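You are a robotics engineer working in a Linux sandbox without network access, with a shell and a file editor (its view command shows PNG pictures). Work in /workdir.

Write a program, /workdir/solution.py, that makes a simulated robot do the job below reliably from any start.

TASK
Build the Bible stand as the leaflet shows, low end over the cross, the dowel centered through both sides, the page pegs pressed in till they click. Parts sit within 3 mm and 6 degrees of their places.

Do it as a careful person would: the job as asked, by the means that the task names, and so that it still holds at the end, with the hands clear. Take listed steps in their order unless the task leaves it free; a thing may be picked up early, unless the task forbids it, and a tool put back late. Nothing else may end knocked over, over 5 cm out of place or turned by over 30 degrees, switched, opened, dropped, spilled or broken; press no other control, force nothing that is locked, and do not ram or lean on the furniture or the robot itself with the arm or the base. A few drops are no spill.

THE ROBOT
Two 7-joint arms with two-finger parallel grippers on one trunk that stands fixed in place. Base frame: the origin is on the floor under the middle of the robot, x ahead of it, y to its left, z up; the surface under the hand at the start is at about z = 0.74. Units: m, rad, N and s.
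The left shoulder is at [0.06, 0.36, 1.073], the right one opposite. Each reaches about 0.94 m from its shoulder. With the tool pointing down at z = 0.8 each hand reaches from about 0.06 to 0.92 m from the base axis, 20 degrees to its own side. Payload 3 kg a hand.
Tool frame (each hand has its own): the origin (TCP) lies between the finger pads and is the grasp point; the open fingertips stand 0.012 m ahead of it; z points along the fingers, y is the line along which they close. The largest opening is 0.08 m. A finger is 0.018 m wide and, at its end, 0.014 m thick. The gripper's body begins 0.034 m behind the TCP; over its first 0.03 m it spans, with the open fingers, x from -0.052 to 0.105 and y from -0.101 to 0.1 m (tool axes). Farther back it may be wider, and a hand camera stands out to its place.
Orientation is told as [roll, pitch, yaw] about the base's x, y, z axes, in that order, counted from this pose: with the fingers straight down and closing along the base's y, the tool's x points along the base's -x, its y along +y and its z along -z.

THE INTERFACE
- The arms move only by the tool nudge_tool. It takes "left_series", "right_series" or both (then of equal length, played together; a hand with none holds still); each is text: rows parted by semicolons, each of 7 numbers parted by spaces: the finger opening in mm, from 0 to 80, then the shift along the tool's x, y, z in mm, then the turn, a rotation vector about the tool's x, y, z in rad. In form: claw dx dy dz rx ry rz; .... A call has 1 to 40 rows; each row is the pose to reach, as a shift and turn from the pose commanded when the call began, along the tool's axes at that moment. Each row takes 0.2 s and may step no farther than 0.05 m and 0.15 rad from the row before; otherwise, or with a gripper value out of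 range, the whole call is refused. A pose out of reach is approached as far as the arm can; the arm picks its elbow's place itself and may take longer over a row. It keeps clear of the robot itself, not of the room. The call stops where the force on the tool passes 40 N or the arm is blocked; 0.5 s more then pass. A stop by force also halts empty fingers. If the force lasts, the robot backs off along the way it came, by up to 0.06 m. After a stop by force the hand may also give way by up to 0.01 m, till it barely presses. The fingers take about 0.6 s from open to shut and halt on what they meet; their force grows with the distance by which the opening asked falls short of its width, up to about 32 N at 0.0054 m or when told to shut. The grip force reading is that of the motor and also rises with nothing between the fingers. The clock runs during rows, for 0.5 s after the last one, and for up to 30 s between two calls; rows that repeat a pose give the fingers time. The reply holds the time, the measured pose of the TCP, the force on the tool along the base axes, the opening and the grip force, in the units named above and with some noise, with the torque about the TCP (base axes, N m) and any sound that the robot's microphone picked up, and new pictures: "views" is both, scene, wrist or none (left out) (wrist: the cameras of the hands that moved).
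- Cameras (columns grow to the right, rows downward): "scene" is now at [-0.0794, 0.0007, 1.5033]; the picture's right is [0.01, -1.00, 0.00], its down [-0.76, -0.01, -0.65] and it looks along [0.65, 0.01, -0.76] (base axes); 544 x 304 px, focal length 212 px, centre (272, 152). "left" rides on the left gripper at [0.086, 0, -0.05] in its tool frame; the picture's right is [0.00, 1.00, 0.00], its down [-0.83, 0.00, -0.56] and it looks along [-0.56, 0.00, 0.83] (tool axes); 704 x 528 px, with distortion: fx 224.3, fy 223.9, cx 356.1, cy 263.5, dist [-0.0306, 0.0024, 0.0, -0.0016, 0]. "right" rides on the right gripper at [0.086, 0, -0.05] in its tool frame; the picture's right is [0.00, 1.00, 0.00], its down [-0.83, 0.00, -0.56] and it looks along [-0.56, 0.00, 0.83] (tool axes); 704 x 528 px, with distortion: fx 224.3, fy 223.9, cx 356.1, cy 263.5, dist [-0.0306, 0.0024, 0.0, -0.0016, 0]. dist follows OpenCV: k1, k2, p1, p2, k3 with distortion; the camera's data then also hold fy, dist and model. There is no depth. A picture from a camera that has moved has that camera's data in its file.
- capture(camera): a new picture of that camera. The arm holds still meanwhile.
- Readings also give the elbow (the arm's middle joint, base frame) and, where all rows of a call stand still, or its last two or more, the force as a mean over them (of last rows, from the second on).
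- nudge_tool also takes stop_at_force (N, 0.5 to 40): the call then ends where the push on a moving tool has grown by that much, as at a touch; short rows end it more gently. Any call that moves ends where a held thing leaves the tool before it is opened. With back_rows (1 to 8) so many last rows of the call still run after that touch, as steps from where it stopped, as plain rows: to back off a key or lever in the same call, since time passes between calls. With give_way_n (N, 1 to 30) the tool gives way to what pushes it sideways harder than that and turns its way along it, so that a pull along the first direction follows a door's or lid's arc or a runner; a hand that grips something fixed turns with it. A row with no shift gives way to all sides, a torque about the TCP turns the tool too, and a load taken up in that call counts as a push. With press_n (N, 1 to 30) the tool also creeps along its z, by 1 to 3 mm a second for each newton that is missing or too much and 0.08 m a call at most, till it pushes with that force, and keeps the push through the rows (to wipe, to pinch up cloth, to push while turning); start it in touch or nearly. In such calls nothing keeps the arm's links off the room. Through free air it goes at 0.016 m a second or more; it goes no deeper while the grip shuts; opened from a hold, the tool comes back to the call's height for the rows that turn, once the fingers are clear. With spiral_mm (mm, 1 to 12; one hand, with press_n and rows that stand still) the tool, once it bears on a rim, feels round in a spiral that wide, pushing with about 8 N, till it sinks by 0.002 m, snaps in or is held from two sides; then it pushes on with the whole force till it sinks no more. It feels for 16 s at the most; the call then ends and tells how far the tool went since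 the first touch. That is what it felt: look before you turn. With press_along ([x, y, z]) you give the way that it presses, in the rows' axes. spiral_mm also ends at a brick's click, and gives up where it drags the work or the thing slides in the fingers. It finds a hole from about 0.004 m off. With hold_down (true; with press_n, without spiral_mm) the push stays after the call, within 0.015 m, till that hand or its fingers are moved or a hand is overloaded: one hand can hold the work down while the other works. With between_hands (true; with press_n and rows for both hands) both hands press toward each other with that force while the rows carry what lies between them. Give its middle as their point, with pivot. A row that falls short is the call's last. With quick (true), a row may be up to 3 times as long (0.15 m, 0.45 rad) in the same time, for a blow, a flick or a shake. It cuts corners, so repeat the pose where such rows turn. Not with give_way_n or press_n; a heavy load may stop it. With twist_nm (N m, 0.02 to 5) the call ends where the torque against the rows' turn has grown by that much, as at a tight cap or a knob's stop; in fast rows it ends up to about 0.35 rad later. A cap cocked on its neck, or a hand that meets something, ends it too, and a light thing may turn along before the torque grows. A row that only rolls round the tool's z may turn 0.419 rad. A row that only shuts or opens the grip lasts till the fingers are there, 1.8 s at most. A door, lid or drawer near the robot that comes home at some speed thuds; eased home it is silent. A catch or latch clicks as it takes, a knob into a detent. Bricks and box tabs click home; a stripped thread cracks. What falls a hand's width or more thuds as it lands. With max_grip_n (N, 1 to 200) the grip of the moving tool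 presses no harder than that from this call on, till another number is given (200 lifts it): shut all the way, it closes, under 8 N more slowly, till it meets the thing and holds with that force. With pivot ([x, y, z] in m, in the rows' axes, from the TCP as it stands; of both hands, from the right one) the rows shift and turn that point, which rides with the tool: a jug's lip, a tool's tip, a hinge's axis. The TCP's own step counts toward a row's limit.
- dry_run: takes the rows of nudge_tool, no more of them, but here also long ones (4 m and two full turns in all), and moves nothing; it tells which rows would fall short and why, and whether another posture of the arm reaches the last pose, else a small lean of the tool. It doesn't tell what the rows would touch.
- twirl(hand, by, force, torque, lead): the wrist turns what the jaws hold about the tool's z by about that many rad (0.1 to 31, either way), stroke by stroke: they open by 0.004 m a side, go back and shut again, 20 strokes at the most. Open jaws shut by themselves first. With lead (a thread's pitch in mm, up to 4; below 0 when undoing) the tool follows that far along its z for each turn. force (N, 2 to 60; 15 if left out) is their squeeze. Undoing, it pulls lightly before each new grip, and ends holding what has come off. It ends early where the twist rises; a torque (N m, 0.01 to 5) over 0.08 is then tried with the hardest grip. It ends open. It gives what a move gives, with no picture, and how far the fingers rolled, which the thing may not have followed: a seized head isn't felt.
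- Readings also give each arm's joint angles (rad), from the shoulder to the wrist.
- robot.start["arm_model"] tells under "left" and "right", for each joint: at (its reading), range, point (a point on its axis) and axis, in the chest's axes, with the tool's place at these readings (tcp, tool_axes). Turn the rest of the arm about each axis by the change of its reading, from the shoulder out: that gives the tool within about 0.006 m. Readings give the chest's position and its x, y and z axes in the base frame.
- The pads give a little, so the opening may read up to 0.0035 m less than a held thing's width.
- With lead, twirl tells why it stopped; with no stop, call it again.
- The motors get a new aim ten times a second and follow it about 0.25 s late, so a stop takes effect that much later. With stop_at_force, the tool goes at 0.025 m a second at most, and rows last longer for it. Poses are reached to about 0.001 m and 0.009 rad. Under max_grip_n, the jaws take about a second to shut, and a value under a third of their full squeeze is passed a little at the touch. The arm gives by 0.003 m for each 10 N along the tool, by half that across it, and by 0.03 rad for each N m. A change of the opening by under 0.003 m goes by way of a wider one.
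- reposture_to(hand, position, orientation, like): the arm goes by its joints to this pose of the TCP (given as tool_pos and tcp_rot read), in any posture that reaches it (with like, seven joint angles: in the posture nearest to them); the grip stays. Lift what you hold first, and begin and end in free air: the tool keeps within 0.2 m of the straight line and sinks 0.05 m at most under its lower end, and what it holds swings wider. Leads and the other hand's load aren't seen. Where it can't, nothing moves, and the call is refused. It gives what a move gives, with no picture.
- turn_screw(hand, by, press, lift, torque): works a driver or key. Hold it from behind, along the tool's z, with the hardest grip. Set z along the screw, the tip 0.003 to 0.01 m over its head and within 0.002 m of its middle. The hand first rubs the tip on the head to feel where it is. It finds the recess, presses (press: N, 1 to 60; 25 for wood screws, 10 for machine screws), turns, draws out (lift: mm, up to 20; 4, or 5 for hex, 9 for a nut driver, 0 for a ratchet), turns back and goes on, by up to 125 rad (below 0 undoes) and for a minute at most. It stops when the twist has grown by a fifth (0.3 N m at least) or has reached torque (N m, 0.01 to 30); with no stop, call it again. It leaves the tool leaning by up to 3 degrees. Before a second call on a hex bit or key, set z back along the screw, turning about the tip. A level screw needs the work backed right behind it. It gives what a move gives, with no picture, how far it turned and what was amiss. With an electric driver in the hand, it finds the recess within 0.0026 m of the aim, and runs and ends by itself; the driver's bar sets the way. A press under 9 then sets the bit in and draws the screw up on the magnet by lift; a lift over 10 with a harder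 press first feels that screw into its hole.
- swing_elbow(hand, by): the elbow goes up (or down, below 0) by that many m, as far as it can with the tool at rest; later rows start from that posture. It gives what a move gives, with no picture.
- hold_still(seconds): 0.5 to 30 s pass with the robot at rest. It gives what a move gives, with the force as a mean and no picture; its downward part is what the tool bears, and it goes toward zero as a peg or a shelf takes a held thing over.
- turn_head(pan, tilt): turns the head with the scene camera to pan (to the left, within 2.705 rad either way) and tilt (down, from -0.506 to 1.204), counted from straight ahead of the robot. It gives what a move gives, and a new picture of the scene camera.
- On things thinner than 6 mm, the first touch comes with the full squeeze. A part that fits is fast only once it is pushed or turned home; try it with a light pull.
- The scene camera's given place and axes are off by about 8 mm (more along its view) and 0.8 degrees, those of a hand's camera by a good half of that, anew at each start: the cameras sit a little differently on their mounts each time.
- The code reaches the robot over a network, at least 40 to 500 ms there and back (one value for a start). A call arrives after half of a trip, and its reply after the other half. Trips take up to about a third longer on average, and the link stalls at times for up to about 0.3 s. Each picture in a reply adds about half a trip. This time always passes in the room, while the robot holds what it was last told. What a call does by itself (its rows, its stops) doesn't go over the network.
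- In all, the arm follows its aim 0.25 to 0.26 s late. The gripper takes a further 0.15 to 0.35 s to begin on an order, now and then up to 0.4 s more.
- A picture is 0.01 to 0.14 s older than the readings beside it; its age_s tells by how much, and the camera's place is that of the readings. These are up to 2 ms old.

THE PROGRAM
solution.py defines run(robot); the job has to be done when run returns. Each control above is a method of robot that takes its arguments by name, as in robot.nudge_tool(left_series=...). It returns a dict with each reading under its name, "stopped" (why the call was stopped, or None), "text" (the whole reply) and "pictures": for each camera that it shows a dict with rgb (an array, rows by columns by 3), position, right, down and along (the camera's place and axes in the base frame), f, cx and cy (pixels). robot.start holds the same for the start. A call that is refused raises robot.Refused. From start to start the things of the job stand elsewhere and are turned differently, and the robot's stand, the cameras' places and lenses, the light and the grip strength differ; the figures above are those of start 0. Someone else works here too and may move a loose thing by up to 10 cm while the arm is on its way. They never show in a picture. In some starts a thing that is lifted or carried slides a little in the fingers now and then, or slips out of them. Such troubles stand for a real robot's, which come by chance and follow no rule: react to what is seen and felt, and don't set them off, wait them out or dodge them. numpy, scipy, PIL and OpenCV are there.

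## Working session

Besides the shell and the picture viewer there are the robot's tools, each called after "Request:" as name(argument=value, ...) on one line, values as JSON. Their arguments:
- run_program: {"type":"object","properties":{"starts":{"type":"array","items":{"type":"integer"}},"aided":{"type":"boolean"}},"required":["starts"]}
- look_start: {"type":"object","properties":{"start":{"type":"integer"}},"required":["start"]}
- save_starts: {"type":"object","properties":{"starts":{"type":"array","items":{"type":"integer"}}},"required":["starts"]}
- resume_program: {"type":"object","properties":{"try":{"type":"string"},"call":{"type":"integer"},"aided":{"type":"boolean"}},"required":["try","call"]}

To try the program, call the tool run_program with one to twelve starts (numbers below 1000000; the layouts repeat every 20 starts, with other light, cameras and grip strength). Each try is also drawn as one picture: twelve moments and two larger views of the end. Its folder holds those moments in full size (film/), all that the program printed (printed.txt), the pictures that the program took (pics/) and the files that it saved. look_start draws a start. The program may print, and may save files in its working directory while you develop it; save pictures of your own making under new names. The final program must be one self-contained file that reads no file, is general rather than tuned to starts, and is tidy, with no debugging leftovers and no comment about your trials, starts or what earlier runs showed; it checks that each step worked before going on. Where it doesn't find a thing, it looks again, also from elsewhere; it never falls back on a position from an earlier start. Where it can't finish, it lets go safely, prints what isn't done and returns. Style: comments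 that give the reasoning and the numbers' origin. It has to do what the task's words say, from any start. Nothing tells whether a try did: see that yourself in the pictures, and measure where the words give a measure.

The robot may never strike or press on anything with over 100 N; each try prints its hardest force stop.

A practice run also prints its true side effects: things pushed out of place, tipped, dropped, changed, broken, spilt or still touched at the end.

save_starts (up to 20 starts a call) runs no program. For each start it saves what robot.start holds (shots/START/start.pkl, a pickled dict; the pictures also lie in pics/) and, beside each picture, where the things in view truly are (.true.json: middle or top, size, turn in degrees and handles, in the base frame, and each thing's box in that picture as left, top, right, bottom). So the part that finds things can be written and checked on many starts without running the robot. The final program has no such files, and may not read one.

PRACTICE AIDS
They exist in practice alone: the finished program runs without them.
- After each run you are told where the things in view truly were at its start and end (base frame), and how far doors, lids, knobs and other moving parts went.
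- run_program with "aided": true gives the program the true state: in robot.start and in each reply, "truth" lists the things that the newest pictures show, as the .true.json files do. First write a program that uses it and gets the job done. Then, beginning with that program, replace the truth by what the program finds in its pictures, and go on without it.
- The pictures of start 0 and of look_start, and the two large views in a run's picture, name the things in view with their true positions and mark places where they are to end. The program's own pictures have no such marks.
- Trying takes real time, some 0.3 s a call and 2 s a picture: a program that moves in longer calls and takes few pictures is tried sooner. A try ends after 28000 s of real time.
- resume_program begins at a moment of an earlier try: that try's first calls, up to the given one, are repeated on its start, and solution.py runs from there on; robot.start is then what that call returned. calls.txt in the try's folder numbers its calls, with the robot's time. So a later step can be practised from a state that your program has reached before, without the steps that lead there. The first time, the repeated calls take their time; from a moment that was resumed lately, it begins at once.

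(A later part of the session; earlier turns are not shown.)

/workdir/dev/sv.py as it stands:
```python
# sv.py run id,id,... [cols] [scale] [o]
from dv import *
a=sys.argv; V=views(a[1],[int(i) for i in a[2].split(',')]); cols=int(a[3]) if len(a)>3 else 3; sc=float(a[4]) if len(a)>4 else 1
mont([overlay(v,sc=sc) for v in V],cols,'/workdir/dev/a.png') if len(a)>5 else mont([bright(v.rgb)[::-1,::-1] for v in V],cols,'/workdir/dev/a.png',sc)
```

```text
truly, at the end (base frame, m): stand plinth middle [0.634, -0.004, 0.751], turned -86.0 degrees; sloped stand side middle [0.638, -0.068, 0.818], turned -86.0 degrees; sloped stand side middle [0.63, 0.065, 0.818], turned -86.0 degrees; notched rail middle [0.614, 0.137, 0.76], turned 6.0 degrees; notched rail middle [0.611, 0.17, 0.76], turned 6.0 degrees; notched rail middle [0.607, 0.204, 0.76], turned 6.0 degrees; book ledge middle [0.604, 0.238, 0.772], turned 6.0 degrees; long dowel middle [0.671, -0.028, 0.798], turned -87.0 degrees; page peg middle [0.558, -0.135, 0.757], turned -136.0 degrees; page peg middle [0.667, -0.135, 0.757], turned -98.0 degrees; side holder middle [0.622, -0.227, 0.748], turned 16.0 degrees; bible stand leaflet middle [0.846, -0.044, 0.873], turned -90.0 degrees; dowel rest middle [0.48, -0.095, 0.748], turned -94.0 degrees; rail holder middle [0.609, 0.187, 0.746], turned 6.0 degrees; blue highlighter barrel middle [0.681, -0.433, 0.783], turned -87.0 degrees; purple highlighter barrel middle [0.623, -0.433, 0.783], turned -84.0 degrees
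truly, parts that move: light switch rocker turns from -7 (shut) to 7 (open) degrees: 7 at the start, 7 to 7 on the way, 7 at the end
06 x [0.75 1.54 0.  ] [-0.  0.  0.] at [633.66  -6.22 761.2 ] [-0.   -0.    2.82]
  locate #114 dowel+0 v[33, 34] sup 0.73/0.73 n 193 x [ 0.29 -0.28 -0.34] [ 0.02 -0.21  0.05] at [ 678.86 -176.9   792.  ] [-89.68  -0.05   2.77]
  NOTE #114 look in seat frame [  -0.17    2.7  -172.89] [ 0.32  0.22 -0.05] F [ 0.3   0.49 -0.45]
    settle #120 calls=6 miss [-0.44 -0.07  0.24] [ 0.94 -4.74  4.93]
    slide #121 asked [-0.47  9.03  0.  ] went [0.2 8.4 0.2] stop False F [-0.17 -0.49  0.71] w 8.4
    slide #122 asked [-4.27 88.08  0.34] went [-4.6 88.9  0.5] stop False F [-0.54  0.24  0.17] w 8.4
  locate #124 plinth+2 v[35, 36] sup 0.54/0.54 n 985 x [ 0.05 -0.07 -0.  ] [ 0.   -0.    0.12] at [633.71  -6.3  761.2 ] [-0.   -0.    2.93]
  locate #124 dowel+0 v[35, 36] sup 0.83/0.83 n 132 x [-0.04  0.13 -0.41] [-0.01 -0.85 -0.1 ] at [672.68 -68.25 796.77] [-88.86  -0.05   3.11]
  NOTE #124 look in seat frame [ -0.96  -2.07 -64.05] [ 1.14 -0.02 -0.05] F [-0.54  0.24  0.17]
    fingers #125 22 w 22.4 F [-0.06  0.05  0.07]
    settle #129 calls=3 miss [-0.41 -0.07  1.21] [ 1.91 -1.77  0.61]
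    fingers #130 0 w 8.6 F [-0.75 -0.07  0.24]
      #131 t=212.1 stopped in row 8 (right hand): touch
    slide #131 asked [-1.17 28.03  0.07] went [-0.4 22.2  0.2] stop True F [-0.8 -0.3  0.2] w 8.6
  locate #134 plinth+2 v[37, 38] sup 0.54/0.54 n 1924 x [ 0.15 -0.35  0.  ] [-0. -0.  0.] at [633.88  -6.63 761.2 ] [-0.   -0.    2.93]
  locate #134 dowel+0 v[37, 38] sup 0.80/0.79 n 160 x [-0.54  0.08 -0.17] [-0.03 -0.97 -0.05] at [672.6  -45.55 796.75] [-88.94  -0.07   3.16]
  NOTE #134 look in seat frame [ -0.03  -2.05 -41.01] [ 1.06 -0.06 -0.07] F [-0.8 -0.3  0.2]
    settle #138 calls=4 miss [ 0.05 -0.26  0.  ] [-0.78 -2.27  0.03]
    slide #139 asked [-0.5   9.25  0.  ] went [-0.6  7.5  0.5] stop False F [ 0.32 -3.13 -0.29] w 8.7
  locate #142 plinth+2 v[39, 40] FAILED ['0.42', '0.42']
TROUBLE the plinth is not where it was
Traceback (most recent call last):
  File "solution.py", line 726, in see_stand
    self.locate(self.stand(), views, self.plinth.pose, spread(1, 1, rz=0.4), spread(5, 5, rz=2))
    ~~~~~~~~~~~^^^^^^^^^^^^^^^^^^^^^^^^^^^^^^^^^^^^^^^^^^^^^^^^^^^^^^^^^^^^^^^^^^^^^^^^^^^^^^^^^
  File "solution.py", line 1120, in _locate
    try: fit=_loc(self,group,views,*a,**k)
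             ~~~~^^^^^^^^^^^^^^^^^^^^^^^^^
  File "solution.py", line 708, in locate
    raise Trouble(f"the {group[0].shape.name} is not where it was")
<run_path>.Trouble: the plinth is not where it was

start 11: the program ran to its end; ended at 228 s after 131 calls; force stops 0; side effects: bs dowel is still touched; picture: runs/012_start11/film.png
truly, at the start (base frame, m): stand plinth middle [0.62, -0.106, 0.751], turned -82.0 degrees; sloped stand side middle [0.625, -0.269, 0.815], turned -79.0 degrees; sloped stand side middle [0.632, -0.306, 0.815], turned -79.0 degrees; notched rail middle [0.608, 0.106, 0.76], turned -2.0 degrees; notched rail middle [0.609, 0.14, 0.76], turned -2.0 degrees; notched rail middle [0.61, 0.174, 0.76], turned -2.0 degrees; book ledge middle [0.612, 0.208, 0.772], turned -2.0 degrees; long dowel middle [0.479, -0.05, 0.757], turned -100.0 degrees; page peg middle [0.432, 0.104, 0.757], turned 43.0 degrees; page peg middle [0.5, -0.265, 0.757], turned -129.0 degrees; rail holder middle [0.61, 0.157, 0.746], turned -2.0 degrees; side holder middle [0.628, -0.287, 0.748], turned 11.0 degrees; dowel rest middle [0.469, -0.107, 0.748], turned -100.0 degrees; orange highlighter barrel middle [0.565, -0.483, 0.783], turned -78.0 degrees; purple highlighter barrel middle [0.623, -0.483, 0.783], turned -84.0 degrees; green highlighter barrel middle [0.507, -0.483, 0.783], turned -99.0 degrees
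truly, at the end (base frame, m): stand plinth middle [0.62, -0.1, 0.751], turned -81.0 degrees; sloped stand side middle [0.63, -0.165, 0.819], turned -81.0 degrees; sloped stand side middle [0.609, -0.033, 0.818], turned -81.0 degrees; notched rail middle [0.608, 0.106, 0.76], turned -2.0 degrees; notched rail middle [0.609, 0.14, 0.76], turned -2.0 degrees; notched rail middle [0.61, 0.174, 0.76], turned -2.0 degrees; book ledge middle [0.612, 0.208, 0.772], turned -2.0 degrees; long dowel middle [0.659, -0.121, 0.799], turned -81.0 degrees; page peg middle [0.432, 0.104, 0.757], turned 43.0 degrees; page peg middle [0.5, -0.265, 0.757], turned -129.0 degrees; side holder middle [0.628, -0.287, 0.748], turned 11.0 degrees; dowel rest middle [0.469, -0.107, 0.748], turned -100.0 degrees; bible stand leaflet middle [0.828, -0.047, 0.873], turned -89.0 degrees; blue highlighter barrel middle [0.681, -0.483, 0.783], turned -87.0 degrees; purple highlighter barrel middle [0.623, -0.483, 0.783], turned -84.0 degrees; orange highlighter barrel middle [0.565, -0.483, 0.783], turned -78.0 degrees
truly, parts that move: light switch rocker turns from -7 (shut) to 7 (open) degrees: 7 at the start, 7 to 7 on the way, 7 at the end
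.24]
    fingers #110 22 w 22.4 F [ 0.05  0.15 -0.26]
    settle #113 calls=2 miss [-0.05 -0.35  0.41] [ 2.09  0.76 -1.69]
    fingers #114 0 w 8.7 F [-0.14  0.11  0.13]
    slide #115 asked [-4.48 30.54 -0.04] went [-4.2 29.5 -0.4] stop False F [ 0.18 -0.16  0.17] w 8.7
  locate #118 plinth+2 v[35, 36] sup 0.58/0.58 n 1974 x [-0.18 -0.43  0.  ] [-0.   -0.   -0.15] at [ 619.97 -106.54  761.2 ] [ 0.   -0.    7.78]
  locate #118 dowel+0 v[35, 36] sup 0.80/0.82 n 162 x [-1.03  0.2  -0.02] [-0.1  -1.47 -0.17] at [ 660.56 -136.8   796.81] [-88.6    0.12   8.49]
  NOTE #118 look in seat frame [ -0.37  -2.11 -35.63] [ 1.4  -0.65  0.12] F [ 0.18 -0.16  0.17]
    settle #119 calls=1 miss [0.26 0.08 0.39] [ 0.4  -4.38 -3.05]
      #120 t=213.2 stopped in row 6 (right hand): touch
    slide #120 asked [-1.22  8.87  0.  ] went [-0.6  5.4  0.1] stop True F [-0.2 -0.2 -0.2] w 8.7
  locate #123 plinth+2 v[37, 38] sup 0.49/0.49 n 1913 x [0.17 0.02 0.  ] [-0.   -0.    0.03] at [ 620.14 -106.51  761.2 ] [ 0.   -0.    7.81]
  locate #123 dowel+0 v[37, 38] sup 0.83/0.84 n 151 x [0.11 0.27 0.2 ] [-0.07 -1.51 -0.11] at [ 659.37 -127.23  796.82] [-88.33  -0.1    8.48]
  NOTE #123 look in seat frame [ -0.23  -2.12 -26.12] [ 1.67 -0.6  -0.1 ] F [-0.2 -0.2 -0.2]
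    slide #124 asked [-1.16  3.57  0.33] went [-0.6  2.  -0.5] stop False F [ 0.41 -3.49 -0.15] w 8.7
  locate #127 plinth+2 v[39, 40] sup 0.49/0.49 n 1997 x [0.04 1.67 0.  ] [-0.   -0.    0.48] at [ 619.95 -104.85  761.2 ] [-0.   -0.    8.29]
  locate #127 dowel+0 v[39, 40] sup 0.84/0.83 n 151 x [-0.09  0.11 -0.22] [-0.04 -0.53 -0.07] at [ 658.58 -125.27  797.12] [-87.93  -0.21   8.5 ]
  NOTE #127 look in seat frame [ -1.01  -2.42 -26.15] [ 2.07 -0.12 -0.21] F [ 0.41 -3.49 -0.15]
    slide #128 asked [0.3  3.8  0.62] went [0.  3.8 1. ] stop False F [ 0.41 -3.49 -0.2 ] w 8.7
  locate #131 plinth+2 v[41, 42] FAILED ['0.44', '0.44']
TROUBLE the plinth is not where it was
Traceback (most recent call last):
  File "solution.py", line 726, in see_stand
    self.locate(self.stand(), views, self.plinth.pose, spread(1, 1, rz=0.4), spread(5, 5, rz=2))
    ~~~~~~~~~~~^^^^^^^^^^^^^^^^^^^^^^^^^^^^^^^^^^^^^^^^^^^^^^^^^^^^^^^^^^^^^^^^^^^^^^^^^^^^^^^^^
  File "solution.py", line 1120, in _locate
    try: fit=_loc(self,group,views,*a,**k)
             ~~~~^^^^^^^^^^^^^^^^^^^^^^^^^
  File "solution.py", line 708, in locate
    raise Trouble(f"the {group[0].shape.name} is not where it was")
<run_path>.Trouble: the plinth is not where it was

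start 12: the program ran to its end; ended at 474 s after 249 calls; force stops 0; side effects: bs ledge is still touched; picture: runs/012_start12/film.png
truly, at the start (base frame, m): stand plinth middle [0.482, 0.023, 0.751], turned -93.0 degrees; sloped stand side middle [0.449, -0.19, 0.815], turned -84.0 degrees; sloped stand side middle [0.453, -0.227, 0.815], turned -84.0 degrees; notched rail middle [0.49, 0.183, 0.76], turned -1.0 degrees; notched rail middle [0.473, 0.332, 0.755], turned -4.0 degrees; notched rail middle [0.491, 0.251, 0.76], turned -1.0 degrees; book ledge middle [0.492, 0.285, 0.772], turned -1.0 degrees; long dowel middle [0.338, 0.082, 0.757], turned -90.0 degrees; bible stand leaflet middle [0.691, -0.05, 0.873], turned -90.0 degrees; rail holder middle [0.491, 0.234, 0.746], turned -1.0 degrees; side holder middle [0.451, -0.208, 0.748], turned 6.0 degrees; blue highlighter barrel middle [0.531, -0.383, 0.783], turned -87.0 degrees; door lever middle [0.822, 0.512, 1.021], turned to -0.0 degrees (shut 0.0, open 40.0); purple highlighter barrel middle [0.473, -0.383, 0.783], turned -84.0 degrees; orange highlighter barrel middle [0.415, -0.383, 0.783], turned -78.0 degrees; green highlighter barrel middle [0.357, -0.383, 0.783], turned -99.0 degrees
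truly, at the end (base frame, m): stand plinth middle [0.482, 0.023, 0.751], turned -93.0 degrees; sloped stand side middle [0.479, -0.042, 0.818], turned -93.0 degrees; sloped stand side middle [0.485, 0.088, 0.818], turned -93.0 degrees; notched rail middle [0.49, 0.183, 0.76], turned -1.0 degrees; notched rail middle [0.473, 0.332, 0.755], turned -4.0 degrees; notched rail middle [0.491, 0.251, 0.76], turned -1.0 degrees; book ledge middle [0.424, 0.026, 0.867], turned -92.0 degrees; long dowel middle [0.518, 0.022, 0.795], turned -92.0 degrees; page peg middle [0.276, -0.026, 0.757], turned 167.0 degrees; page peg middle [0.268, 0.147, 0.757], turned -56.0 degrees; dowel rest middle [0.338, 0.024, 0.748], turned -90.0 degrees; rail holder middle [0.491, 0.234, 0.746], turned -1.0 degrees; bible stand leaflet middle [0.691, -0.05, 0.873], turned -90.0 degrees; green highlighter barrel middle [0.357, -0.383, 0.783], turned -99.0 degrees; side holder middle [0.451, -0.209, 0.748], turned 6.0 degrees; orange highlighter barrel middle [0.415, -0.383, 0.783], turned -78.0 degrees
truly, parts that move: door lever turns from 0 (shut) to 40 (open) degrees: -0 at the start, -0 to -0 on the way, -0 at the end
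 140, t=254) wall 418 cpu 29 {'nudge_tool': '97 265s real 254s robot', 'capture': '43 86s real 0s robot'}
TROUBLE there is no room for the hand
== low rail  (call 158, t=294) wall 465 cpu 29 {'nudge_tool': '109 300s real 294s robot', 'capture': '49 96s real 0s robot'}
TROUBLE there is no room for the hand
== middle rail  (call 174, t=326) wall 506 cpu 30 {'nudge_tool': '119 330s real 326s robot', 'capture': '55 108s real 0s robot'}
TROUBLE there is no room for the hand
== middle rail  (call 190, t=356) wall 541 cpu 30 {'nudge_tool': '129 355s real 356s robot', 'capture': '61 118s real 0s robot'}
TROUBLE there is no room for the hand
== top rail  (call 206, t=387) wall 578 cpu 31 {'nudge_tool': '139 381s real 387s robot', 'capture': '67 128s real 0s robot'}
TROUBLE there is no room for the hand
== top rail  (call 222, t=418) wall 615 cpu 31 {'nudge_tool': '149 407s real 418s robot', 'capture': '73 138s real 0s robot'}
TROUBLE there is no room for the hand
== ledge  (call 238, t=449) wall 651 cpu 32 {'nudge_tool': '159 433s real 449s robot', 'capture': '79 148s real 0s robot'}
  choose 0.0s left [484.   285.14 794.8 ] ypr [-1.  0.  0.] open 22 room 8.5
  locate #240 ledge+0 v[80] sup 0.79/0.79 n 164 x [-0.52  0.12 -0.11] [-0.01  0.01  0.29] at [491.48 285.12 798.69] [-0.01  0.01 -0.71]
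  locate #242 ledge+0 v[80, 81] sup 0.71/0.71 n 328 x [ 0.02  0.02 -0.22] [-0.02  0.01  0.01] at [491.5  285.13 798.47] [-0.03  0.02 -0.7 ]
    settle #242 calls=0 miss [-0.21  0.35  0.62] [-0.57 -2.35  3.74]
    slide #243 asked [  0.2   -0.37 -30.62] went [  1.4   0.3 -29.5] stop False F [-0.24 -0.26 -0.01] w 21.7
    settle #244 calls=1 miss [ 0.3  -0.33  0.02] [-0.56 -3.35  3.74]
    fingers #245 0 w 11.9 F [-0.04  0.    0.03]
      #249 t=473.5 right hand out of reach, approached as far as the arm can: row 10 (row 10: the arm would meet the robot's body; short by 0.025 m and 0.087 rad)
TROUBLE the right arm did not get where it should: out of reach
Traceback (most recent call last):
  File "solution.py", line 826, in watch
    watcher.travel(goal, HIGH)
    ~~~~~~~~~~~~~~^^^^^^^^^^^^
  File "solution.py", line 581, in travel
    self.move(raised(self.tool, height), raised(goal, height), goal)
    ~~~~~~~~~^^^^^^^^^^^^^^^^^^^^^^^^^^^^^^^^^^^^^^^^^^^^^^^^^^^^^^^
  File "solution.py", line 577, in move
    raise Trouble(f"the {self.name} arm did not get where it should: {stopped or 'out of reach'}")
<run_path>.Trouble: the right arm did not get where it should: out of reach
```

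```bash
cd /workdir; for d in runs/012_*; do echo $d; grep "^==\|TROUBLE\|CHANGED\|heard\|Error" $d/printed.txt | sed 's/ wall.*//' | cut -c1-200 | tr '\n' ';' | sed 's/  */ /g'; echo; done
```

```text
runs/012_start1
== right side (call 32, t=53);== left side (call 54, t=103);== dowel (call 79, t=144);== low rail (call 122, t=222);== middle rail (call 149, t=273);== top rail (call 179, t=325);== ledge (call 215, t=385);== right peg (call 245, t=439); #269 t=484.3 heard: snap | stopped in row 10 (right hand): touch;TROUBLE the right arm did not get where it should: out of reach;CHANGED {'name': 'page peg', 'centre': [0.523, -0.041, 0.838], 'size': [0.012, 0.012, 0.035], 'yaw': 67.0, 'tilt': 0, 'foot_top_z': [0.82, 0.855]};== right peg (call 292, t=532);TROUBLE the right arm did not get where it should: out of reach;CHANGED {'name': 'page peg', 'centre': [0.523, -0.042, 0.838], 'size': [0.012, 0.012, 0.035], 'yaw': 65.0, 'tilt': 2, 'foot_top_z': [0.82, 0.856]};CHANGED {'name': 'page peg', 'centre': [0.586, -0.039, 0.768], 'size': [0.012, 0.012, 0.035], 'yaw': 92.0, 'tilt': 90, 'foot_top_z': [0.76, 0.777]};== left peg (call 335, t=616);== end (call 335, t=616);
runs/012_start10
== right side (call 32, t=51);== left side (call 62, t=105);== dowel (call 93, t=151);TROUBLE the plinth is not where it was;
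runs/012_start11
== right side (call 32, t=53);== left side (call 61, t=110);== dowel (call 84, t=150);TROUBLE the plinth is not where it was;
runs/012_start12
== right side (call 32, t=54);== left side (call 55, t=109);== dowel (call 87, t=160);== low rail (call 140, t=254);TROUBLE there is no room for the hand;== low rail (call 158, t=294);TROUBLE there is no room for the hand;== middle rail (call 174, t=326);TROUBLE there is no room for the hand;== middle rail (call 190, t=356);TROUBLE there is no room for the hand;== top rail (call 206, t=387);TROUBLE there is no room for the hand;== top rail (call 222, t=418);TROUBLE there is no room for the hand;== ledge (call 238, t=449);TROUBLE the right arm did not get where it should: out of reach;
runs/012_start2
== right side (call 32, t=51);== left side (call 62, t=110);== dowel (call 87, t=151);TROUBLE the dowel does not go into its hole;
runs/012_start3
== right side (call 32, t=55);== left side (call 60, t=112);== dowel (call 89, t=161);== low rail (call 138, t=248);TROUBLE there is no room for the hand;== low rail (call 156, t=291);TROUBLE there is no room for the hand;== middle rail (call 172, t=323);TROUBLE there is no room for the hand;== middle rail (call 188, t=354);TROUBLE there is no room for the hand;== top rail (call 204, t=386);TROUBLE there is no room for the hand;== top rail (call 220, t=418);TROUBLE there is no room for the hand;== ledge (call 236, t=450);== right peg (call 260, t=494); #281 t=538.3 heard: snap | stopped in row 11 (right hand): touch;TROUBLE the right arm did not get where it should: out of reach;== right peg (call 304, t=587);TROUBLE the peg is not where it was;
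runs/012_start4
== right side (call 32, t=60);== left side (call 57, t=117);== dowel (call 85, t=168);== low rail (call 132, t=258);== middle rail (call 169, t=326);== top rail (call 203, t=389);== ledge (call 234, t=449);== right peg (call 264, t=509); #286 t=555.6 heard: snap | stopped in row 12 (right hand): touch;== left peg (call 292, t=565); #315 t=613.7 heard: snap | stopped in row 12 (left hand): touch;== end (call 323, t=632);
runs/012_start5
== right side (call 32, t=53);== left side (call 55, t=104);TROUBLE the side is not where it was;
runs/012_start6
== right side (call 32, t=51);== left side (call 54, t=99);== dowel (call 84, t=144);== low rail (call 135, t=227);TROUBLE there is no room for the hand;== low rail (call 153, t=266);TROUBLE there is no room for the hand;== middle rail (call 169, t=296);TROUBLE there is no room for the hand;== middle rail (call 185, t=325);TROUBLE there is no room for the hand;== top rail (call 201, t=355);TROUBLE there is no room for the hand;== top rail (call 217, t=384);TROUBLE there is no room for the hand;== ledge (call 233, t=414);== right peg (call 264, t=463); #289 t=506.6 heard: snap | stopped in row 11 (right hand): touch;== left peg (call 295, t=514); #313 t=552.1 heard: snap | stopped in row 13 (left hand): touch;== end (call 321, t=569);
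runs/012_start7
== right side (call 32, t=55);== left side (call 57, t=112);== dowel (call 85, t=160);== low rail (call 135, t=248);== middle rail (call 162, t=300);== top rail (call 189, t=351);== ledge (call 220, t=408);== right peg (call 250, t=463); #270 t=506.9 heard: snap | stopped in row 11 (right hand): touch;== left peg (call 276, t=515); #297 t=560.0 heard: snap | stopped in row 12 (left hand): touch;TROUBLE the left arm did not get where it should: out of reach;== left peg (call 320, t=610);== end (call 320, t=610);
runs/012_start8
== right side (call 32, t=56);== left side (call 59, t=114);== dowel (call 89, t=166);== low rail (call 135, t=250);TROUBLE there is no room for the hand;== low rail (call 153, t=292);TROUBLE there is no room for the hand;== middle rail (call 169, t=325);TROUBLE there is no room for the hand;== middle rail (call 185, t=356);TROUBLE there is no room for the hand;== top rail (call 201, t=389);TROUBLE there is no room for the hand;== top rail (call 217, t=421);TROUBLE there is no room for the hand;== ledge (call 233, t=454);TROUBLE the ledge slipped out of the fingers;CHANGED {'name': 'book ledge', 'centre': [0.541, 0.204, 0.767], 'size': [0.2, 0.012, 0.054], 'yaw': -1.0, 'tilt': 60, 'foot_top_z': [0.746, 0.787]};== ledge (call 260, t=506);== right peg (call 260, t=506);TROUBLE the peg is not where it was;CHANGED {'name': 'notched rail', 'centre': [0.513, 0.23, 0.755], 'size': [0.2, 0.009, 0.03], 'yaw': 176.0, 'tilt': 5, 'foot_top_z': [0.74, 0.771]};CHANGED {'name': 'book ledge', 'centre': [0.541, 0.204, 0.767], 'size': [0.2, 0.012, 0.054], 'yaw': -1.0, 'tilt': 60, 'foot_top_z': [0.746, 0.787]};CHANGED {'name': 'page peg', 'centre': [0.502, -0.087, 0.779], 'size': [0.012, 0.012, 0.035], 'yaw': 150.0, 'tilt': 0, 'foot_top_z': [0.762, 0.797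]};== right peg (call 310, t=601);TROUBLE the peg is not where it was;CHANGED {'name': 'notched rail', 'centre': [0.513, 0.23, 0.755], 'size': [0.2, 0.009, 0.03], 'yaw': 176.0, 'tilt': 5, 'foot_top_z': [0.74, 0.771]};CHANGED {'name': 'book ledge', 'centre': [0.541, 0.204, 0.767], 'size': [0.2, 0.012, 0.054], 'yaw': -1.0, 'tilt': 60, 'foot_top_z': [0.746, 0.787]};CHANGED {'name': 'page peg', 'centre': [0.36, -0.07, 0.746], 'size': [0.012, 0.012, 0.035], 'yaw': 76.0, 'tilt': 90, 'foot_top_z': [0.739, 0.754]};CHANGED {'name': 'page peg', 'centre': [0.457, -0.08, 0.746], 'size': [0.012, 0.012, 0.035], 'yaw': 82.0, 'tilt': 90, 'foot_top_z': [0.739, 0.753]};== left peg (call 356, t=689);== end (call 356, t=689);
runs/012_start9
== right side (call 32, t=61);== left side (call 73, t=135);== dowel (call 103, t=189);== low rail (call 147, t=276);TROUBLE the right arm did not get where it should: out of reach;
```

```bash
cd /workdir; for s in 2 10 11; do echo "--- $s"; sed -n '/== dowel/,/TROUBLE/p' runs/012_start$s/printed.txt | grep "NOTE\|choose\|fingers\|touch\|dowel+0" | sed 's/  */ /g; s/ at \[.*//; s/ F \[.*//' | cut -c1-130 | head -24; done; python3 dev/sv.py /workdir/runs/012_start2 35,36 2 1.4 o
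```

```text
--- 2
 choose 0.0s right [382.31 175.06 760.5 ] ypr [-89.62 0. 0. ] open 22 room 4.7
 locate #90 dowel+0 v[29] sup 0.50/0.48 n 136 x [0.01 0.73 0.01] [-0.02 -0. -0.01]
 locate #92 dowel+0 v[29, 30] sup 0.58/0.58 n 270 x [-0.39 0.06 0.04] [-0.01 -0. 0.04]
 fingers #96 0 w 8.3
 locate #102 dowel+0 v[31, 32] sup 0.72/0.72 n 163 x [ 0.53 -0.54 0.18] [ 0.04 -0.74 -0.03]
 NOTE #102 look in seat frame [ 2.98 1.7 -170.19] [ 0.63 -0.13 -0.24]
 #106 t=189.5 stopped in row 6 (right hand): touch
 locate #108 dowel+0 v[33, 34] sup 0.70/0.70 n 161 x [ 0.17 0.29 -0.08] [-0.02 0.33 -0.04]
 NOTE #108 look in seat frame [ -1.01 -0.74 -158.69] [-0.16 0.14 -0.11]
 #111 t=193.8 stopped in row 5 (right hand): touch
 locate #113 dowel+0 v[35, 36] sup 0.71/0.71 n 156 x [-0.1 -0.3 -0.31] [ 0.02 -0.08 0.14]
 NOTE #113 look in seat frame [ -0.58 0.05 -159.63] [-0.05 0.39 -0.13]
 #116 t=198.2 stopped in row 5 (right hand): touch
 locate #118 dowel+0 v[37, 38] sup 0.71/0.70 n 158 x [0.11 0.13 0.18] [-0.01 -0.06 -0.14]
 NOTE #118 look in seat frame [ -0.87 0.19 -159.56] [-0.08 -0.08 -0.12]
 #121 t=202.6 stopped in row 5 (right hand): touch
 locate #123 dowel+0 v[39, 40] sup 0.72/0.72 n 155 x [ 0.1 -0.15 -0.2 ] [ 0.01 0.11 -0.01]
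 NOTE #123 look in seat frame [ -0.06 0.51 -159.53] [-0.18 0.08 -0.13]
--- 10
 choose 0.0s right [ 478.58 -114.74 760.5 ] ypr [86.3 0. 0. ] open 22 room 9.0
 locate #96 dowel+0 v[31] sup 0.81/0.81 n 136 x [ 0.26 0.2 -0.04] [-0. 0. 0.06]
 locate #98 dowel+0 v[31, 32] sup 0.77/0.77 n 270 x [-0.26 0.17 -0. ] [-0. 0. 0.02]
 fingers #108 0 w 8.4
 locate #114 dowel+0 v[33, 34] sup 0.73/0.73 n 193 x [ 0.29 -0.28 -0.34] [ 0.02 -0.21 0.05]
 NOTE #114 look in seat frame [ -0.17 2.7 -172.89] [ 0.32 0.22 -0.05]
 locate #124 dowel+0 v[35, 36] sup 0.83/0.83 n 132 x [-0.04 0.13 -0.41] [-0.01 -0.85 -0.1 ]
 NOTE #124 look in seat frame [ -0.96 -2.07 -64.05] [ 1.14 -0.02 -0.05]
 fingers #125 22 w 22.4
 fingers #130 0 w 8.6
 #131 t=212.1 stopped in row 8 (right hand): touch
 locate #134 dowel+0 v[37, 38] sup 0.80/0.79 n 160 x [-0.54 0.08 -0.17] [-0.03 -0.97 -0.05]
 NOTE #134 look in seat frame [ -0.03 -2.05 -41.01] [ 1.06 -0.06 -0.07]
--- 11
 choose 0.0s right [ 465.02 -127.42 760.5 ] ypr [79.64 0. 0. ] open 22 room 7.7
 locate #87 dowel+0 v[29] sup 0.91/0.91 n 136 x [ 0.19 0.26 -0.02] [-0. 0. 0.05]
 locate #89 dowel+0 v[29, 30] sup 0.90/0.90 n 270 x [-0.05 0.13 -0.02] [ 0.01 -0. -0.02]
 fingers #96 0 w 8.3
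 locate #102 dowel+0 v[31, 32] sup 0.83/0.83 n 174 x [-0.54 -0.43 -0.43] [0.03 0.43 0.13]
 NOTE #102 look in seat frame [ -0.08 1.82 -170.43] [-0.5 0.1 -0.01]
 locate #109 dowel+0 v[33, 34] sup 0.85/0.84 n 133 x [0.44 0.17 0.63] [-0.01 -0.71 0.06]
 NOTE #109 look in seat frame [ 0.14 -0.34 -66.86] [ 0.61 -0.17 0.01]
 fingers #110 22 w 22.4
 fingers #114 0 w 8.7
 locate #118 dowel+0 v[35, 36] sup 0.80/0.82 n 162 x [-1.03 0.2 -0.02] [-0.1 -1.47 -0.17]
 NOTE #118 look in seat frame [ -0.37 -2.11 -35.63] [ 1.4 -0.65 0.12]
 #120 t=213.2 stopped in row 6 (right hand): touch
 locate #123 dowel+0 v[37, 38] sup 0.83/0.84 n 151 x [0.11 0.27 0.2 ] [-0.07 -1.51 -0.11]
 NOTE #123 look in seat frame [ -0.23 -2.12 -26.12] [ 1.67 -0.6 -0.1 ]
 locate #127 dowel+0 v[39, 40] sup 0.84/0.83 n 151 x [-0.09 0.11 -0.22] [-0.04 -0.53 -0.07]
 NOTE #127 look in seat frame [ -1.01 -2.42 -26.15] [ 2.07 -0.12 -0.21]
```

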